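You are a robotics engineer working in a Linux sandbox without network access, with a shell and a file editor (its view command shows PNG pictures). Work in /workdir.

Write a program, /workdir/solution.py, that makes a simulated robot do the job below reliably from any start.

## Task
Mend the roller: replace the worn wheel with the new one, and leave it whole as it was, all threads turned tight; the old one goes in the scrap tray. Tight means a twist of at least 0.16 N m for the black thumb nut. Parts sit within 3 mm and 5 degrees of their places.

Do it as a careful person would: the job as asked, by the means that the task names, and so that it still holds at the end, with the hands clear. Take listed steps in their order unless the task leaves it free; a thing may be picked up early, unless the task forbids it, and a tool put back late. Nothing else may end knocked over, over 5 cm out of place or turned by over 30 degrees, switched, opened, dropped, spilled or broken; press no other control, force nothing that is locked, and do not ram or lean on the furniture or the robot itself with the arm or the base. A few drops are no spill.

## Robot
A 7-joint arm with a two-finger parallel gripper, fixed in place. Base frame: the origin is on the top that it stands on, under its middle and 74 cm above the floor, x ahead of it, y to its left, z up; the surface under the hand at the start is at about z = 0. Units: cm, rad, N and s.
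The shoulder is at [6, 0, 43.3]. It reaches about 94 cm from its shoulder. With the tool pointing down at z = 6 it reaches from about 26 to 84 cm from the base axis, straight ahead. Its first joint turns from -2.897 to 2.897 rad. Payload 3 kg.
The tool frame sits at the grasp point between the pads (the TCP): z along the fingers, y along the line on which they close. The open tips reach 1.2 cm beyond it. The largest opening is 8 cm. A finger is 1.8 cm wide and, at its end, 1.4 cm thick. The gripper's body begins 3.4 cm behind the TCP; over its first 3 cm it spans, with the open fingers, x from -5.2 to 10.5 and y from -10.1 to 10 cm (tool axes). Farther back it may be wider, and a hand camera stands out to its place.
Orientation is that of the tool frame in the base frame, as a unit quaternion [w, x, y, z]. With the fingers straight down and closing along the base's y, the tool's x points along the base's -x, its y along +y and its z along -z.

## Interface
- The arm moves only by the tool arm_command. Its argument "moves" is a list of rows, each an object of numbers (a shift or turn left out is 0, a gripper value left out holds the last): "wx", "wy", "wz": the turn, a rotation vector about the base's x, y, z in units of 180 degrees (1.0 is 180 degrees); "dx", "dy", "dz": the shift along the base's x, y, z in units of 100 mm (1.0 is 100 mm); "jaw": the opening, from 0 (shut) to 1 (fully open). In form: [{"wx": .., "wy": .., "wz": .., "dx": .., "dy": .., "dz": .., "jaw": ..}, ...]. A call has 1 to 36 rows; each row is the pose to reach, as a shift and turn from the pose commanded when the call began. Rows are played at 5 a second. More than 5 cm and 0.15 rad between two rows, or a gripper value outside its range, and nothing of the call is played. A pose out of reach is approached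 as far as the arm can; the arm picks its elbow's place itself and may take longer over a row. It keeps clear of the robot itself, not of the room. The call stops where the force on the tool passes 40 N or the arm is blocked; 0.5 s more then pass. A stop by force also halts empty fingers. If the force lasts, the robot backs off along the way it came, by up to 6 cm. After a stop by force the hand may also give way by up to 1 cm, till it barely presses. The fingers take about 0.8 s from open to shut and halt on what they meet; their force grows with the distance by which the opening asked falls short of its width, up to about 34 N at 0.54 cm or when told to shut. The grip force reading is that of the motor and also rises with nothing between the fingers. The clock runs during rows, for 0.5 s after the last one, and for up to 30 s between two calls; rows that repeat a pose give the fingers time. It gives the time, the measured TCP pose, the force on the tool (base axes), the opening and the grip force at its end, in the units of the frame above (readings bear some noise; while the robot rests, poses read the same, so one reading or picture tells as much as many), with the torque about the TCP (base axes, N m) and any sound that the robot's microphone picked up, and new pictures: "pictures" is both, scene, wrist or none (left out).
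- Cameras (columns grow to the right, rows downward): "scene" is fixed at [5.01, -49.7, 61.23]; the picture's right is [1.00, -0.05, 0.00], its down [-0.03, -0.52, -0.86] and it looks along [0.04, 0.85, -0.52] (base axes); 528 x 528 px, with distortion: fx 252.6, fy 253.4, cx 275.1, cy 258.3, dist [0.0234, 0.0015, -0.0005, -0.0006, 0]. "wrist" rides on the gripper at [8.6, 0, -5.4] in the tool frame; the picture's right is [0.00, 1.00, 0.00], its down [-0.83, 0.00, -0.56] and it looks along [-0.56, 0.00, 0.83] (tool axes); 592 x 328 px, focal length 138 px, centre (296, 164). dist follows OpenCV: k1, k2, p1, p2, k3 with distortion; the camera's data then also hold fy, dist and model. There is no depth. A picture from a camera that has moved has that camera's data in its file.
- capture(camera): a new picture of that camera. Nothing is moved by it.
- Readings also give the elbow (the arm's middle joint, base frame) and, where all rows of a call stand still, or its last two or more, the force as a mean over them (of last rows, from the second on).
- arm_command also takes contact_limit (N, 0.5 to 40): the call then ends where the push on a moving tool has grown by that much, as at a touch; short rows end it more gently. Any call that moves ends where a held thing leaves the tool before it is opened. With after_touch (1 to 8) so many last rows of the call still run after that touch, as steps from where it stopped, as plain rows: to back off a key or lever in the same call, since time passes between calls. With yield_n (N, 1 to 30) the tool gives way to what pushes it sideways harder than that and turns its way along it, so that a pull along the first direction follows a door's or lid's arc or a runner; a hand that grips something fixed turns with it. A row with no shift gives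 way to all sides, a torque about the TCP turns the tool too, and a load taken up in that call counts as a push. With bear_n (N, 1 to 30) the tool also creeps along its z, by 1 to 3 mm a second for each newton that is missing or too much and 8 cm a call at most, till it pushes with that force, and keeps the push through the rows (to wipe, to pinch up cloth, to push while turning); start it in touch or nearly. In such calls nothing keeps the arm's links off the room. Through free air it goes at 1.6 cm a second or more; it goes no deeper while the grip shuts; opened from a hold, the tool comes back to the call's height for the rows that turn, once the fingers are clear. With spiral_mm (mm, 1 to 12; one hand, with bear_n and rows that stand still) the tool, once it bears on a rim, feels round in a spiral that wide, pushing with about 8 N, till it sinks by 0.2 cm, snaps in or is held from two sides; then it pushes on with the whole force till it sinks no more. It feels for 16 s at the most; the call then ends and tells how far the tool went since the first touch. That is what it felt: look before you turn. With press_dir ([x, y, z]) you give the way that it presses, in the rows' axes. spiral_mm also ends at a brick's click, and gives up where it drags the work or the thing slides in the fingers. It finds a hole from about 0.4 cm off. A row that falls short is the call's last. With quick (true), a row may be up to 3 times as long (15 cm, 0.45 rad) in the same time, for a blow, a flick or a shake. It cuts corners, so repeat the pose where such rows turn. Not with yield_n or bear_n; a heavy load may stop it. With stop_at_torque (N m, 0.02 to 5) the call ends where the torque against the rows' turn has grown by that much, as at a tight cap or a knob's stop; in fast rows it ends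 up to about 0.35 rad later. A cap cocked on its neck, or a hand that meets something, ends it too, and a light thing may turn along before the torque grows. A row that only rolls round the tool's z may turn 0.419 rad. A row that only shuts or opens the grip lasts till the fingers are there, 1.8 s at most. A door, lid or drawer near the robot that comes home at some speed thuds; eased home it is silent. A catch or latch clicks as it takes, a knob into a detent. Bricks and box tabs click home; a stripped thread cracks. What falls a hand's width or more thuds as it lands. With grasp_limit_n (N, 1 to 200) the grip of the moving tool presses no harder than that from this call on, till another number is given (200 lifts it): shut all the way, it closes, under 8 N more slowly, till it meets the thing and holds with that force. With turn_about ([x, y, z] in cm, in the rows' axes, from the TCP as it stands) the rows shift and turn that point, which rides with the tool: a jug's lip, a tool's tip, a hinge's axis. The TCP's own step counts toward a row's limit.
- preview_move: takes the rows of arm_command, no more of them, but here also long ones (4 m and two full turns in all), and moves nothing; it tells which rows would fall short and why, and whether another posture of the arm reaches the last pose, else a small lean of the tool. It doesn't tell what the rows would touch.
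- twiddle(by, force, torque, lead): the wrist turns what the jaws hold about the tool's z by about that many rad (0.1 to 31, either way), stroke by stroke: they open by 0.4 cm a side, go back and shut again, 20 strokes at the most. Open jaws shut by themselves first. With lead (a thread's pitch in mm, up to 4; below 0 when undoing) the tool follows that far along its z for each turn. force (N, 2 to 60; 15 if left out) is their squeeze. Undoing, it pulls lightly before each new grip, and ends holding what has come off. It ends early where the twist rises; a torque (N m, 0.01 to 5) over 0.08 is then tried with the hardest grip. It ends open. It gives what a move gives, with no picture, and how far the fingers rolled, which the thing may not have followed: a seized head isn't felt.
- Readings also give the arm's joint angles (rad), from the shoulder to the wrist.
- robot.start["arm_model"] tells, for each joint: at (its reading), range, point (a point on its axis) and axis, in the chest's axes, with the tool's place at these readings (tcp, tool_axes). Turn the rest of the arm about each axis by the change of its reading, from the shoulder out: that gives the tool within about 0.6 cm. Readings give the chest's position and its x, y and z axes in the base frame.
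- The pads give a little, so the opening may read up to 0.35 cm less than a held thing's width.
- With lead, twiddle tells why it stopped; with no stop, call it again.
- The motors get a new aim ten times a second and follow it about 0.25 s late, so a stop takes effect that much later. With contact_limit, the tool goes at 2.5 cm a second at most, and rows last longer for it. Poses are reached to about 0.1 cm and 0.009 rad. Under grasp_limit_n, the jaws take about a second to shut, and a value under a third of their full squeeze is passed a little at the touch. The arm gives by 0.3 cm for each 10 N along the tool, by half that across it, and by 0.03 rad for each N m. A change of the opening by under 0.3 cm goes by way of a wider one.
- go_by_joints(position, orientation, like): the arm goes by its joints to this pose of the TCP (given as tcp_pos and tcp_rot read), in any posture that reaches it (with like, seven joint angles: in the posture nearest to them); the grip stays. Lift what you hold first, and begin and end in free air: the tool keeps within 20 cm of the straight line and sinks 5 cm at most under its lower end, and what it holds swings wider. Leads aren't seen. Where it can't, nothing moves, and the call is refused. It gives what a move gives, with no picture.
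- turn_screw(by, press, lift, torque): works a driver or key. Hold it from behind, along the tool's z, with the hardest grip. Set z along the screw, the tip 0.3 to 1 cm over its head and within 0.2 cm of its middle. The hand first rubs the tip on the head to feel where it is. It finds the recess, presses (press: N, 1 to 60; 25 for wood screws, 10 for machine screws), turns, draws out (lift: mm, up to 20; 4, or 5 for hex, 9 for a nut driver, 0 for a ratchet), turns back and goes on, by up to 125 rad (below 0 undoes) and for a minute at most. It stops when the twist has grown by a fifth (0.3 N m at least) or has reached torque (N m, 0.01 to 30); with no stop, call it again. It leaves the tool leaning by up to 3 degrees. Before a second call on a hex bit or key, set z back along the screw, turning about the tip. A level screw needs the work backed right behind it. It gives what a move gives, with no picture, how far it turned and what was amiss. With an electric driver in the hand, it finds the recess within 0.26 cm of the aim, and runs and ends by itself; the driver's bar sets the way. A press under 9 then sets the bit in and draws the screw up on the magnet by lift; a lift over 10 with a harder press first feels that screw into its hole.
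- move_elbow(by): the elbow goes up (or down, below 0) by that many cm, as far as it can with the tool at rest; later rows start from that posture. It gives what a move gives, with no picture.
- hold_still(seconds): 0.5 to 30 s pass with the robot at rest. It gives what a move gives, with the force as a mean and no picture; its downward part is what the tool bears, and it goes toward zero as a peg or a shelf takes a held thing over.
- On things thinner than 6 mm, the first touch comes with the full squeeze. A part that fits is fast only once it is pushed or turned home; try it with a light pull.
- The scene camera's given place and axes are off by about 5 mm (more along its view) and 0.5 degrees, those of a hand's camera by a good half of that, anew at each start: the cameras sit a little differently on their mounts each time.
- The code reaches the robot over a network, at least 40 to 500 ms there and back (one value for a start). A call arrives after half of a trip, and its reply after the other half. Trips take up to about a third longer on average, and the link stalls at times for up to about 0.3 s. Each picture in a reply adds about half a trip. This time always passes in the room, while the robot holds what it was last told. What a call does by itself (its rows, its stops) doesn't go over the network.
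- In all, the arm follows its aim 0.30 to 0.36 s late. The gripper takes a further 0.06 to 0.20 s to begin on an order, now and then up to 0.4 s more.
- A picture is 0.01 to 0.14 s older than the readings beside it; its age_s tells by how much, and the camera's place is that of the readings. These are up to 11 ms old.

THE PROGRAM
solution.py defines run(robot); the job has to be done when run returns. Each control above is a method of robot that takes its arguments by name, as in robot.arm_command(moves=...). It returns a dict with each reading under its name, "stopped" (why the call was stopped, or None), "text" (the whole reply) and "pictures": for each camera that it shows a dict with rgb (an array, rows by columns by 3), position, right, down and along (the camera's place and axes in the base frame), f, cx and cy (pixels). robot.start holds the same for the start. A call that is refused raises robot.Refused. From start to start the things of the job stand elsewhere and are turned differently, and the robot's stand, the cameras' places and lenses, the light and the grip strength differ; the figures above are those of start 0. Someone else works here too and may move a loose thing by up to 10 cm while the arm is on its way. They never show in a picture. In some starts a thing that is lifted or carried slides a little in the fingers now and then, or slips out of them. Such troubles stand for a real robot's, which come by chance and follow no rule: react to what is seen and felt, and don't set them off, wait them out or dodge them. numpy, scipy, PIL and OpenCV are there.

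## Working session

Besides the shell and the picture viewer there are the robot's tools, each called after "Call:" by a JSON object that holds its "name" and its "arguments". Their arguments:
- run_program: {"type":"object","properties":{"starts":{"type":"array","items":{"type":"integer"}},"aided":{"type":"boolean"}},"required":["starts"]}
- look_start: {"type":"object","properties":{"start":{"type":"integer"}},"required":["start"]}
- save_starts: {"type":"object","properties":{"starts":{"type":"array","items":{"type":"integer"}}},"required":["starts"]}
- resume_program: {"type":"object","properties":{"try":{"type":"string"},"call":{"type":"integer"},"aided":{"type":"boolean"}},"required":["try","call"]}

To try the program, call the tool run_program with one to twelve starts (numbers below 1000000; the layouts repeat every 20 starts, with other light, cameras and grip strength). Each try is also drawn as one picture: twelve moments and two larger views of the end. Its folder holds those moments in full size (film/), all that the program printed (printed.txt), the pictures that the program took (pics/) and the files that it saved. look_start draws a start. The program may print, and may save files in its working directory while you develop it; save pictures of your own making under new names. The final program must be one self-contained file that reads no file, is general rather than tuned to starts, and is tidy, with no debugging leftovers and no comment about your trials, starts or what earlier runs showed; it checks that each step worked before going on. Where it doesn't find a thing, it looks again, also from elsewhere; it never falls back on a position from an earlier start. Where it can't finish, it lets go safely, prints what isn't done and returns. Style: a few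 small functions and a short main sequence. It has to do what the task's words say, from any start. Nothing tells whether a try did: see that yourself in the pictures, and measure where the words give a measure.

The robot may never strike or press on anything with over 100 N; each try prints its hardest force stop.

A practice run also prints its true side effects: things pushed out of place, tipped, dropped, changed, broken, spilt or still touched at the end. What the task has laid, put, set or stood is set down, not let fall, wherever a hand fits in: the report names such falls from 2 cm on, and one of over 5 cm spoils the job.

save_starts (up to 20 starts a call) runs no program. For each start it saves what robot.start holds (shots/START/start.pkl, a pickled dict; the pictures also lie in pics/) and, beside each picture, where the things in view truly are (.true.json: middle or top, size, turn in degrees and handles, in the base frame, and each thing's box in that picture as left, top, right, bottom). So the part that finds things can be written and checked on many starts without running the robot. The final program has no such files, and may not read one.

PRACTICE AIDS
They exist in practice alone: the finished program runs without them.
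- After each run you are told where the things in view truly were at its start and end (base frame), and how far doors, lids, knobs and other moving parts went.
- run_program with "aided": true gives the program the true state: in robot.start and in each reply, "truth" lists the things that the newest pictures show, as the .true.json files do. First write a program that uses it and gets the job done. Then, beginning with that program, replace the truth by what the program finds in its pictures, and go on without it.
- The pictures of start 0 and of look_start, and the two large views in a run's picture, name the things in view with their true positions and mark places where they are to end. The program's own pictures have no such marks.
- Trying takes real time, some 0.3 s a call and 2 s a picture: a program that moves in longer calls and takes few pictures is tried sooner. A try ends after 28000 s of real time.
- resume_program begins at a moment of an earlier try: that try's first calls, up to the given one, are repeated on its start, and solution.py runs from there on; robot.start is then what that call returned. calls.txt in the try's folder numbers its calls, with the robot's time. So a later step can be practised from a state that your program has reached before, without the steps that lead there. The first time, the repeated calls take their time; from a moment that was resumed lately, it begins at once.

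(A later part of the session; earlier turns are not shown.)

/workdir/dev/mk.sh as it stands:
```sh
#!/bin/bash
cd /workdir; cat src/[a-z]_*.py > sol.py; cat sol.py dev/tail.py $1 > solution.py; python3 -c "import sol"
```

```bash
cd /workdir && dev/mk.sh && cat dev/data.py dev/t9.py | head -120; grep -n "" runs/015_start2/log.txt | sed -n 30,80p | cut -c1-200
```

```text
import pickle, glob, cv2, numpy as np, sys, time
sys.path.insert(0,'/workdir')
import sol
from scipy.spatial.transform import Rotation as Rot
np.set_printoptions(precision=2,suppress=True,linewidth=200)
P={'black thumb nut':sol.NUT,'brass collar':sol.COLLAR,'new wheel':sol.NEW,'worn wheel':sol.WORN}
def load(run):
    L=pickle.load(open(run+'/log.pkl','rb'))
    for e in L: e['pic']['rgb']=cv2.imdecode(e['pic']['rgb'],1)
    return L
RUNS=sorted(glob.glob('runs/010_*')+glob.glob('runs/011_*'),key=lambda r:int(r.split('start')[1]))
def tru(e,name):
    for t in e['truth']:
        if t['name']==name and 'centre' in t: return t
def sheet(ims,cols,out):
    ims=list(ims)
    while len(ims)%cols: ims.append(np.zeros_like(ims[0]))
    cv2.imwrite(out,np.vstack([np.hstack(ims[i:i+cols]) for i in range(0,len(ims),cols)])[...,::-1])
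def V(e,mount=None,held=None):
    hide=[sol.finger_points(e['gap'],s) for s in (-1,1)]
    if held: hide.append(sol.rims(sol.UP*held.grip,sol.UP,held.radius+0.3,(-held.height/2,held.height/2+0.3)))
    return sol.View(e['pic'],e['p'],Rot.from_matrix(e['R']),np.array([8.6,0,-5.44,0,0,0]) if mount is None else mount,hide)
def paint(v):
    m=v.maps; o=np.zeros(m['blue'].shape+(3,))+128
    for k,c in dict(table=(150,220,220),faded=(200,0,200),black=(0,0,0),blue=(0,0,255),yellow=(255,255,0),brass=(255,100,0)).items():
        o=o*(1-m[k][...,None])+m[k][...,None]*c
    return np.uint8(o*(0.5+0.5*v.clear[...,None]))
def pick(L,tag,n=None): return [e for e in L if e['tag']==tag and (n is None or e['name']==n)]
def overlay(v,part,centre,axis=None,size=60,k=5,painted=False):
    axis=sol.UP if axis is None else axis
    centre=np.asarray(centre,float)
    u=np.clip(v.project(centre),0,[592,328]); x0,y0=np.int32(u-size//2)
    src=paint(v) if painted else v.picture['rgb']
    im=cv2.copyMakeBorder(src,200,200,200,200,0)[y0+200:y0+200+size,x0+200:x0+200+size]
    im=cv2.resize(im,None,fx=k,fy=k,interpolation=cv2.INTER_CUBIC)
    for rad,lev in ((part.radius,part.shown[1]),(part.radius,part.shown[0])):
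        p=(v.project(sol.rims(centre,axis,rad,(lev,)))-[x0,y0]+0.5)*k-0.5
        cv2.polylines(im,[np.int32(p*8)],True,(255,0,0) if lev>0 else (0,255,0),1,cv2.LINE_AA,3)
    return im
def topview(v,pts):
    return cv2.remap(v.picture['rgb'],np.float32(np.clip(v.project(pts),-9,9999)),None,cv2.INTER_LINEAR)
import sys; sys.path.insert(0,'dev')
from data import *
M=pickle.load(open('dev/mounts.pkl','rb')); ims=[]
for r in RUNS:
    L=load(r); c=np.array(tru(pick(L,'cal')[0],'black thumb nut')['centre'][:2]); o=[]
    for tag,n in (('mounted','new wheel'),('mounted','brass collar'),('stack','brass collar'),('stack','worn wheel'),('mounted','black thumb nut')):
        e=pick(L,tag,n)[0]; v=V(e,M[r]); part=P[n]
        p=sol.fit_part(part,[v],np.r_[c,part.seat],sol.UP,(0.02,0.02,1.0),0.01)
        o.append('%s dz %.2f m %.2f |'%(n[:5],p.centre[2]-part.seat,p.match))
        if len(ims)<30: ims.append(overlay(v,part,p.centre,p.axis,70,2,painted=True))
    tip=sol.axle_tip(v,c)
    print(r[-7:],*o,tip[:2]-c)
sheet(ims,10,'v/a.png')
30:26 fetch>take_off>unscrew>work twiddle 173.2 [64.22, 24.86, 12.85] gap 4.38 F [-0.5, 0.3, 0.0] -12.566 
31:27 fetch>take_off>unscrew>work twiddle 235.4 [64.15, 24.89, 13.58] gap 2.77 F [-0.3, -0.7, 0.5] -12.566 it has come off its thread and is still held
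32:28 fetch>take_off>grip>close_on 1 236.9 [64.15, 24.89, 13.57] gap 2.77 F [1.1, 0.0, 0.8]  
33:29 fetch>take_off 5 238.7 [64.21, 24.9, 14.68] gap 2.77 F [-0.7, 0.5, -0.3]  
34:30 travel>rise 3 240.0 [64.14, 24.9, 16.96] gap 2.77 F [0.2, 0.1, -0.1]  
35:31 travel 23 245.3 [64.25, 24.83, 19.53] gap 2.77 F [-0.1, 0.3, -1.2]  
36:32 travel 6 247.3 [64.17, 24.84, 20.01] gap 2.77 F [-0.6, -0.1, -0.6]  
37:33 travel 13 250.6 [32.15, 29.9, 20.03] gap 2.77 F [-0.4, -0.3, 0.7]  
38:34  14 254.1 [32.26, 29.88, 19.97] gap 2.77 F [0.1, -0.1, -0.5]  
39:35  7 260.3 [32.22, 29.91, 7.51] gap 2.77 F [-0.9, 0.6, 0.1]  
40:36 open 1 261.8 [32.22, 29.9, 7.51] gap 4.96 F [-1.2, 0.5, 0.1]  
41:37  hold_still 264.4 [32.22, 29.9, 7.51] gap 4.96 F [-0.9, -0.8, 0.4]  
42:38  7 266.6 [32.21, 29.91, 19.96] gap 4.96 F [0.4, -0.5, 0.8]  
43:39  14 270.1 [32.27, 29.96, 16.97] gap 4.96 F [-0.4, 0.5, 0.3]  
44:40 truth_of PIC
45:TRUTH {'name': 'black thumb nut', 'centre': [34.8, 32.4, 0.7], 'size': [3.0, 2.8, 1.4], 'yaw': -171.0, 'tilt': 180, 'foot_top_z': [0.0, 1.4]}
46:41 look_from 4 271.8 [34.85, 32.42, 16.95] gap 4.96 F [-0.6, 0.2, 0.4]  
47:42 look_from>look PIC
48:43 look_from 6 274.0 [34.82, 32.48, 6.03] gap 4.96 F [-0.3, -1.0, -0.1]  
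49:44 look_from>look PIC
50:45 rise 6 276.1 [34.68, 32.54, 16.98] gap 4.96 F [0.2, 0.1, -0.3]  
51:46 look_from 15 279.9 [34.82, 32.4, 17.02] gap 4.96 F [-0.7, 0.4, 0.3]  
52:47 look_from>look PIC
53:48 look_from 6 282.0 [34.87, 32.35, 6.04] gap 4.96 F [0.5, 0.8, 0.9]  
54:49 look_from>look PIC
55:50 rise 6 284.1 [34.83, 32.43, 17.03] gap 4.96 F [-1.0, 0.3, 0.0]  
56:51 travel 15 287.9 [34.76, 32.4, 16.98] gap 4.96 F [0.3, 0.5, 0.2]  
57:52 travel 3 289.2 [34.76, 32.4, 16.97] gap 4.96 F [-0.1, 0.4, 0.2]  
58:53 open 1 290.8 [34.76, 32.4, 16.97] gap 4.61 F [0.9, -0.2, 0.5]  
59:54  7 292.9 [34.82, 32.38, 4.01] gap 4.61 F [0.3, 0.7, -1.0]  
60:55  11 295.9 [34.82, 32.44, 1.48] gap 4.61 F [-0.1, 0.8, 0.0]  
61:56 grip>close_on 1 297.4 [34.82, 32.44, 1.48] gap 2.76 F [1.0, 0.4, 0.1]  
62:57 rise 8 299.8 [34.81, 32.32, 17.0] gap 2.76 F [-1.1, -0.8, -0.1]  
63:58 look PIC
64:59 mount>slide_on>travel 5 301.9 [34.79, 32.37, 16.96] gap 2.76 F [0.1, -0.2, -0.6]  
65:60 mount>slide_on>travel 13 305.2 [64.19, 24.87, 17.03] gap 2.76 F [0.4, -0.1, 0.1]  
66:61 mount>slide_on 5 307.0 [64.29, 24.89, 14.54] gap 2.76 F [-0.4, -0.3, 0.2]  
67:62 mount>slide_on 13 309.1 [64.29, 24.89, 13.54] gap 2.76 F [-0.2, -0.6, -0.8]  stopped in row 7: the force on the tool changed by as much a
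68:63 mount>slide_on>work 3 317.0 [64.17, 24.83, 12.36] gap 2.76 F [-0.1, 1.7, 1.2]  stopped in row 3: it sank and bears again, or is held from t
69:64 mount>slide_on>open 1 318.4 [64.17, 24.84, 12.35] gap 4.59 F [-0.7, 0.8, 0.4]  
70:65 mount>tighten 4 319.9 [64.17, 24.83, 13.05] gap 4.59 F [-0.2, 1.1, 0.9]  
71:66 mount>tighten>work twiddle 386.5 [64.19, 24.87, 12.85] gap 4.27 F [-0.6, 0.1, -0.8] 17.977 
72:67 mount>tighten>work twiddle 451.6 [64.12, 24.91, 12.86] gap 4.27 F [0.2, 0.2, -0.9] 15.708 
73:68 mount>tighten>work twiddle 515.7 [64.23, 24.85, 12.86] gap 4.27 F [0.8, 0.2, 0.1] 15.708 
74:69 mount>tighten>work twiddle 580.5 [64.21, 24.9, 12.87] gap 4.27 F [0.2, 0.4, 0.3] 15.708 
75:70 mount>tighten>work twiddle 644.4 [64.24, 24.85, 12.87] gap 4.27 F [0.3, -0.2, -0.3] 15.708 
76:SB the nut does not take on its thread
77:71 rise 3 645.7 [64.16, 24.79, 14.91] gap 4.27 F [0.1, 0.2, 0.7]  
78:72 truth_of PIC
79:TRUTH {'name': 'black thumb nut', 'centre': [64.2, 24.9, 11.5], 'size': [3.0, 2.8, 1.4], 'yaw': -146.0, 'tilt': 179, 'foot_top_z': [10.8, 12.3]}
80:73 rise 6 647.9 [64.12, 24.48, 24.87] gap 4.27 F [0.0, -0.5, -0.7]  
```

Call:
{"name": "run_program", "arguments": {"starts": [0]}}

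```text
start 0: the program ran to its end; ended at 1062 s after 300 calls; force stops 0; side effects: none; picture: runs/018_start0/film.png
truly, at the start (base frame, cm): new wheel middle [48.2, 23.3, 1.9], turned 1.0 degrees; brass collar middle [53.6, 21.3, 10.2], turned -135.0 degrees; black thumb nut middle [53.6, 21.3, 11.6], turned -135.0 degrees; worn wheel middle [53.6, 21.3, 8.3], turned -135.0 degrees; scrap tray top [46.5, 7.2, 0.4], turned -135.0 degrees; scrap tray middle [46.5, 7.2, 1.5], turned -135.0 degrees; roller parts board middle [62.8, 31.9, 1.0], turned -135.0 degrees; roller leaflet middle [72.3, 5.7, 13.3], turned -136.0 degrees; brass terminal block middle [26.0, 7.2, 0.5], turned -132.0 degrees; bypass diode middle [31.0, -1.9, 1.5], turned -135.0 degrees; brass terminal block middle [22.5, 3.7, 0.5], turned -137.0 degrees; bypass diode middle [27.8, -5.2, 1.5], turned 45.0 degrees
truly, at the end (base frame, cm): new wheel middle [53.6, 21.3, 8.3], turned 101.0 degrees; brass collar middle [53.6, 21.3, 10.2], turned -105.0 degrees; black thumb nut middle [53.6, 21.3, 11.6], turned 47.0 degrees; worn wheel middle [46.5, 7.2, 1.7], turned -162.0 degrees; scrap tray top [46.5, 7.2, 0.4], turned -135.0 degrees; scrap tray middle [46.5, 7.2, 1.5], turned -135.0 degrees; bypass diode middle [31.0, -1.9, 1.5], turned -135.0 degrees; roller leaflet middle [72.3, 5.7, 13.3], turned -136.0 degrees; brass terminal block middle [26.0, 7.2, 0.5], turned -132.0 degrees; bypass diode middle [27.8, -5.2, 1.5], turned 45.0 degrees; white breather vent middle [31.5, -8.9, 1.5], turned -135.0 degrees; diode board middle [29.6, -6.9, 0.6], turned -135.0 degrees; brass terminal block middle [22.5, 3.7, 0.5], turned -137.0 degrees; bypass diode middle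 [24.5, -8.4, 1.5], turned -135.0 degrees; brass terminal block middle [19.0, 0.1, 0.5], turned -135.0 degrees; roller parts board middle [62.8, 31.9, 1.0], turned -135.0 degrees
Done: the new wheel is on, the nut is tight and the worn wheel is in the scrap tray.
```

```bash
cd /workdir && sed -i 's/persist><lambda>>//g' runs/018_start0/log.txt; grep -v "^    fit" runs/018_start0/log.txt | cut -c1-170 | sed -n 1,330p | awk 'NR<=135'
```

```text
1 survey>locate_tray>rise 3 1.3 [46.01, 22.46, 31.95] gap 8.01 F [-0.2, 0.6, 0.5]  
2 survey>locate_tray>look_from 6 3.2 [46.04, 22.47, 32.04] gap 8.01 F [0.3, 0.2, -0.3]  
3 survey>locate_tray>look_from>look PIC
    find_tray Tray(centre=array([46.79,  7.12]), yaw=np.float64(2.3545778699425055), match=np.float32(0.87823385))
4 survey>locate_roller>look_from 8 6.0 [42.15, 6.49, 31.93] gap 8.01 F [0.7, -0.3, 0.9]  
5 survey>locate_roller>look_from>look PIC
6 survey>locate_roller>look_from 9 8.7 [46.78, 7.08, 31.98] gap 8.01 F [0.0, 0.1, 0.0]  
7 survey>locate_roller>look_from>look PIC
    spot_roller [53.55 20.93]
8 survey>look_from 21 13.8 [53.57, 20.86, 32.12] gap 8.01 F [-0.3, -1.1, 0.5]  
9 survey>look_from>look PIC
10 survey>look_from 18 18.2 [53.55, 21.03, 31.94] gap 8.01 F [0.4, -0.1, -0.5]  
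11 survey>look_from>look PIC
12 survey>look_from 10 21.1 [53.67, 20.99, 22.0] gap 8.01 F [-0.7, 0.0, -0.3]  
13 survey>look_from>look PIC
14 survey>look_from 14 24.8 [53.54, 20.96, 14.47] gap 8.01 F [0.2, -0.5, -0.2]  
15 survey>look_from>look PIC
16 survey>look_from 23 30.3 [53.62, 20.95, 14.5] gap 8.01 F [0.4, 0.7, 1.0]  
17 survey>look_from 3 31.6 [53.59, 20.87, 14.49] gap 8.01 F [0.6, 0.4, -0.1]  
18 survey>look_from>look PIC
19 survey>look_from 15 35.5 [53.6, 20.93, 14.54] gap 8.01 F [0.1, 0.8, 0.2]  
20 survey>look_from>look PIC
    calibrate (array([53.57, 21.35]), array([ 8.62,  0.06, -5.63,  0.  ,  0.  ,  0.  ]))
    find_tray Tray(centre=array([46.6 ,  7.09]), yaw=np.float64(2.3486973733880467), match=np.float32(0.8964555))
21 clear_hand>rise 4 37.6 [53.59, 20.95, 17.0] gap 8.01 F [0.4, 0.3, -0.7]  
22 fetch>take_off>travel 3 38.9 [53.63, 21.45, 17.08] gap 8.01 F [0.0, -1.1, -0.6]  
23 fetch>take_off>open 1 40.2 [53.63, 21.45, 17.08] gap 5.18 F [-0.2, -0.9, -0.2]  
24 fetch>take_off 3 42.4 [53.54, 21.38, 14.27] gap 5.18 F [0.3, 0.1, 0.3]  
25 fetch>take_off 8 44.7 [53.63, 21.38, 12.42] gap 5.18 F [0.6, 0.1, -0.2]  
26 fetch>take_off>unscrew>work twiddle 109.5 [53.59, 21.31, 12.71] gap 4.48 F [0.5, -0.4, -0.3] -13.456 
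27 fetch>take_off>unscrew>work twiddle 173.6 [53.61, 21.34, 12.97] gap 4.48 F [-0.2, 0.1, 0.3] -12.566 
28 fetch>take_off>unscrew>work twiddle 237.1 [53.58, 21.33, 13.22] gap 4.49 F [-0.3, -0.2, -0.4] -12.566 
29 fetch>take_off>unscrew>work twiddle 255.4 [53.56, 21.33, 13.77] gap 2.88 F [0.2, -0.8, -0.5] -3.142 it has come off its thread and is still held
30 fetch>take_off>grip>close_on 1 257.0 [53.55, 21.33, 13.76] gap 2.88 F [0.0, -0.7, 0.5]  
31 fetch>take_off 4 258.6 [53.7, 21.32, 14.67] gap 2.88 F [-0.5, 0.1, -0.4]  
32 park>look_at>travel 3 259.9 [53.56, 21.43, 17.12] gap 2.88 F [0.6, -0.2, -0.5]  
33 park>look_at>travel 3 261.2 [53.56, 21.43, 17.12] gap 2.88 F [0.0, 0.3, -0.3]  
34 park>look_at>travel 23 266.5 [45.92, 34.28, 17.03] gap 2.88 F [1.0, -0.4, 0.0]  
35 park>look_at>travel 8 268.9 [43.98, 37.75, 16.97] gap 2.88 F [0.7, -0.1, 0.0]  
36 park>look_at>look PIC
37 park>hover>first_in_reach>reaches PREVIEW every row is in reach
38 park>hover 6 274.5 [44.19, 37.89, 6.18] gap 2.88 F [0.1, -0.4, 0.6]  
39 park>set_down 9 277.0 [44.05, 37.75, 3.04] gap 2.88 F [0.4, 0.3, -1.3]  
40 park>set_down 18 279.6 [43.96, 37.68, 1.57] gap 2.88 F [-0.1, -0.7, 0.5]  stopped in row 10: the force on the tool changed by as much 
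41 park>set_down>open 1 281.4 [43.96, 37.67, 1.57] gap 4.18 F [0.6, -0.6, 0.1]  
42 park>set_down>rise 7 283.5 [43.97, 37.72, 5.4] gap 4.18 F [-0.3, -0.5, 0.3]  
43 clear_hand>rise 10 286.2 [43.95, 37.63, 16.93] gap 4.18 F [0.5, -0.2, 0.8]  
44 fetch>take_off>travel 9 288.8 [53.56, 21.28, 16.81] gap 4.18 F [0.0, -0.5, 0.6]  
45 fetch>take_off>open 1 290.3 [53.56, 21.29, 16.81] gap 4.36 F [0.3, -0.6, 0.3]  
46 fetch>take_off 4 293.0 [53.5, 21.25, 12.98] gap 4.36 F [0.4, 0.6, 0.3]  
47 fetch>take_off 8 295.3 [53.49, 21.39, 10.83] gap 4.36 F [0.2, 0.8, 0.6]  
48 fetch>take_off>grip>close_on 1 297.7 [53.51, 21.35, 10.84] gap 2.11 F [0.4, -0.6, 0.9]  
49 fetch>take_off 10 300.4 [53.71, 21.32, 14.7] gap 2.11 F [0.3, -0.2, -1.2]  
50 park>look_at>travel 3 301.8 [53.6, 21.13, 17.1] gap 2.11 F [-0.1, 0.5, 0.1]  
51 park>look_at>travel 9 304.3 [44.13, 37.69, 17.11] gap 2.11 F [-0.1, 1.0, -0.4]  
52 park>look_at>look PIC
53 park>hover>first_in_reach>reaches PREVIEW every row is in reach
54 park>hover>travel 5 306.3 [39.36, 32.89, 16.87] gap 2.11 F [0.6, -0.5, -0.2]  
55 park>hover 6 311.7 [39.17, 33.02, 6.26] gap 2.11 F [0.7, -0.5, -0.2]  
56 park>set_down 9 314.2 [39.2, 32.84, 2.93] gap 2.11 F [1.3, 1.4, 0.0]  
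57 park>set_down 18 317.0 [39.15, 32.93, 1.26] gap 2.11 F [-0.1, -0.6, 0.1]  stopped in row 11: the force on the tool changed by as much 
58 park>set_down>open 1 318.1 [39.15, 32.83, 1.24] gap 3.43 F [-0.3, -0.7, 0.3]  
59 park>set_down>rise 6 320.0 [39.24, 32.84, 5.24] gap 3.43 F [0.6, 0.5, -0.5]  
60 clear_hand>rise 10 322.7 [39.19, 32.82, 16.97] gap 3.43 F [0.3, -0.2, 0.6]  
61 fetch>take_off>travel 9 325.2 [53.53, 21.34, 16.77] gap 3.43 F [0.1, -0.3, -0.8]  
62 fetch>take_off>open 1 326.6 [53.53, 21.33, 16.91] gap 7.45 F [0.3, 0.4, 0.2]  
63 fetch>take_off 4 329.9 [53.57, 21.56, 11.19] gap 7.45 F [0.3, 0.0, 0.7]  
64 fetch>take_off 8 332.3 [53.58, 21.29, 9.24] gap 7.45 F [0.5, 0.1, 0.7]  
65 fetch>take_off>grip>close_on 1 334.6 [53.65, 21.32, 9.24] gap 5.16 F [-0.4, 0.6, 0.4]  
66 fetch>take_off 15 338.3 [53.56, 21.26, 15.57] gap 5.16 F [-0.5, -0.1, -0.3]  
67 scrap>look_at>travel 5 340.0 [53.44, 21.23, 24.03] gap 5.16 F [0.1, 0.2, -1.1]  
68 scrap>look_at>look PIC
    find_tray Tray(centre=array([46.48,  7.28]), yaw=np.float64(2.3502719860729675), match=np.float32(0.84623694))
69 scrap>hover>first_in_reach>reaches PREVIEW every row is in reach
70 scrap>hover>travel 8 342.8 [44.93, 8.1, 23.99] gap 5.16 F [0.4, 0.5, -1.4]  
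71 scrap>hover>travel 3 344.1 [46.66, 7.06, 24.0] gap 5.16 F [-0.1, 0.3, -1.2]  
72 scrap>hover>travel 5 345.9 [46.63, 7.15, 17.02] gap 5.16 F [0.1, -0.1, -1.1]  
73 scrap>hover 6 350.7 [46.71, 7.19, 7.43] gap 5.16 F [0.2, -0.2, -0.5]  
74 scrap>look PIC
    find_tray Tray(centre=array([46.54,  7.15]), yaw=np.float64(2.361026039747103), match=np.float32(0.4166329))
75 scrap>set_down 9 353.6 [46.7, 7.16, 4.12] gap 5.16 F [-0.3, 0.5, -0.3]  
76 scrap>set_down 17 356.3 [46.51, 7.22, 2.68] gap 5.16 F [0.6, 1.1, -0.6]  stopped in row 11: the force on the tool changed by as much 
77 scrap>set_down>open 1 358.1 [46.53, 7.3, 2.63] gap 6.45 F [-0.4, -0.5, -1.2]  
78 scrap>set_down>rise 6 360.0 [46.32, 7.22, 6.53] gap 6.45 F [0.4, -0.5, 0.0]  
79 scrap>look PIC
80 clear_hand>rise 9 362.6 [46.65, 7.35, 16.82] gap 6.45 F [-1.0, -0.3, -0.4]  
81 fetch>find>vantages>look_at>travel 3 364.0 [44.5, 8.23, 16.98] gap 6.45 F [-0.4, 0.8, -0.1]  
82 fetch>find>vantages>look_at>travel 8 366.3 [53.62, 21.51, 16.98] gap 6.45 F [-0.4, 0.0, 0.3]  
83 fetch>find>vantages>look_at>look PIC
84 fetch>find>inspect>look_at>travel 15 370.4 [48.12, 23.44, 16.81] gap 6.45 F [1.1, 1.1, 0.7]  
85 fetch>find>inspect>look_at>look PIC
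86 fetch>pick_up>first_in_reach>reaches PREVIEW every row is in reach
87 fetch>pick_up>travel 23 378.9 [47.76, 23.66, 16.9] gap 6.45 F [0.7, 0.7, -0.5]  
88 fetch>pick_up>travel 6 380.8 [47.74, 23.59, 16.9] gap 6.45 F [-0.4, 0.0, -0.3]  
89 fetch>pick_up>open 1 382.4 [47.75, 23.58, 16.9] gap 6.83 F [-0.2, -0.3, 0.1]  
90 fetch>pick_up 6 387.6 [47.79, 23.76, 6.76] gap 6.83 F [-0.7, -0.1, 0.3]  
91 fetch>pick_up>look PIC
92 fetch>pick_up 5 389.7 [47.68, 23.55, 5.74] gap 6.83 F [0.0, -0.4, -0.3]  
93 fetch>pick_up 12 392.8 [47.89, 23.56, 2.75] gap 6.83 F [0.3, 0.0, 1.0]  
94 fetch>pick_up>grip>close_on 1 394.6 [47.9, 23.57, 2.75] gap 4.98 F [-0.3, -0.1, -0.3]  
95 fetch>pick_up>rise 6 396.5 [47.88, 23.58, 5.82] gap 4.98 F [-0.5, 1.4, -1.4]  
96 fetch>park>look_at>travel 6 398.4 [47.85, 23.6, 16.94] gap 4.98 F [-0.2, 0.1, -1.3]  
97 fetch>park>look_at>travel 6 400.3 [47.86, 23.66, 17.08] gap 4.98 F [0.2, 0.0, -0.5]  
98 fetch>park>look_at>travel 13 403.7 [44.0, 37.81, 17.08] gap 4.98 F [0.5, -0.3, 0.1]  
99 fetch>park>look_at>look PIC
100 fetch>park>hover>first_in_reach>reaches PREVIEW every row is in reach
101 fetch>park>hover>travel 5 405.8 [37.38, 40.61, 16.97] gap 4.98 F [-0.2, 0.5, -2.0]  
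102 fetch>park>hover>travel 4 407.3 [37.4, 40.53, 17.01] gap 4.98 F [0.0, 0.5, -1.4]  
103 fetch>park>hover 6 412.3 [37.42, 40.54, 7.38] gap 4.97 F [-0.2, -0.3, -1.1]  
104 fetch>park>set_down 9 414.8 [37.45, 40.34, 3.94] gap 4.97 F [0.0, 0.9, -0.9]  
105 fetch>park>set_down 18 417.4 [37.52, 40.43, 2.39] gap 4.97 F [0.0, -0.4, 0.6]  stopped in row 10: the force on the tool changed by as much 
106 fetch>park>set_down>open 1 418.5 [37.51, 40.43, 2.38] gap 6.35 F [0.8, 0.7, -0.7]  
107 fetch>park>set_down>rise 6 420.4 [37.51, 40.49, 6.39] gap 6.35 F [0.6, 1.5, -0.3]  
108 fetch>find>vantages>look_at>travel 6 422.3 [37.13, 40.74, 17.01] gap 6.35 F [0.0, -0.2, -0.2]  
109 fetch>find>vantages>look_at>travel 4 423.9 [37.33, 40.58, 16.94] gap 6.35 F [-0.5, 0.4, -0.5]  
110 fetch>find>vantages>look_at>travel 3 425.2 [37.55, 40.73, 16.97] gap 6.35 F [-0.6, 0.2, -0.2]  
111 fetch>find>vantages>look_at>look PIC
112 fetch>find>inspect>look_at>travel 15 429.2 [37.79, 40.72, 16.96] gap 6.35 F [-1.0, 0.7, 0.1]  
113 fetch>find>inspect>look_at>look PIC
114 fetch>pick_up>first_in_reach>reaches PREVIEW every row is in reach
115 fetch>pick_up>travel 21 436.2 [37.78, 40.61, 16.97] gap 6.35 F [-0.4, 0.4, -0.3]  
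116 fetch>pick_up>open 1 437.3 [37.79, 40.61, 16.96] gap 6.76 F [-0.1, -0.1, -0.1]  
117 fetch>pick_up 6 442.7 [37.91, 40.66, 6.19] gap 6.76 F [-0.5, -0.3, 0.1]  
118 fetch>pick_up>look PIC
119 fetch>pick_up 5 444.8 [37.68, 40.68, 5.18] gap 6.76 F [0.9, -0.2, 0.0]  
120 fetch>pick_up 12 447.9 [37.85, 40.56, 2.41] gap 6.76 F [0.1, 0.6, -0.4]  
121 fetch>pick_up>grip>close_on 1 450.1 [37.84, 40.56, 2.4] gap 5.05 F [-0.4, 0.1, -0.1]  
122 fetch>pick_up>rise 6 452.0 [37.91, 40.45, 5.44] gap 5.05 F [0.6, 0.6, -1.6]  
123 mount>slide_on>travel 6 453.9 [37.64, 40.47, 17.36] gap 5.05 F [0.7, -0.2, -1.5]  
124 mount>slide_on>travel 11 457.0 [53.71, 21.15, 17.02] gap 5.05 F [0.1, -0.5, -1.7]  
125 mount>slide_on 5 458.8 [53.73, 21.21, 15.63] gap 5.05 F [-0.7, 0.3, -1.0]  
126 mount>slide_on 23 463.8 [53.78, 21.42, 11.68] gap 5.05 F [-0.6, -0.4, -0.5]  stopped in row 22: the force on the tool changed by as much 
127 mount>slide_on>work 3 469.2 [53.71, 21.4, 9.4] gap 5.05 F [0.0, 0.0, 0.2]  stopped in row 3: it sank and bears again, or is held from t
128 mount>slide_on>open 1 470.3 [53.71, 21.4, 9.39] gap 6.78 F [-0.5, -0.5, -0.2]  
129 mount 13 473.6 [53.63, 21.42, 14.58] gap 6.78 F [0.8, 0.2, -0.3]  
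```

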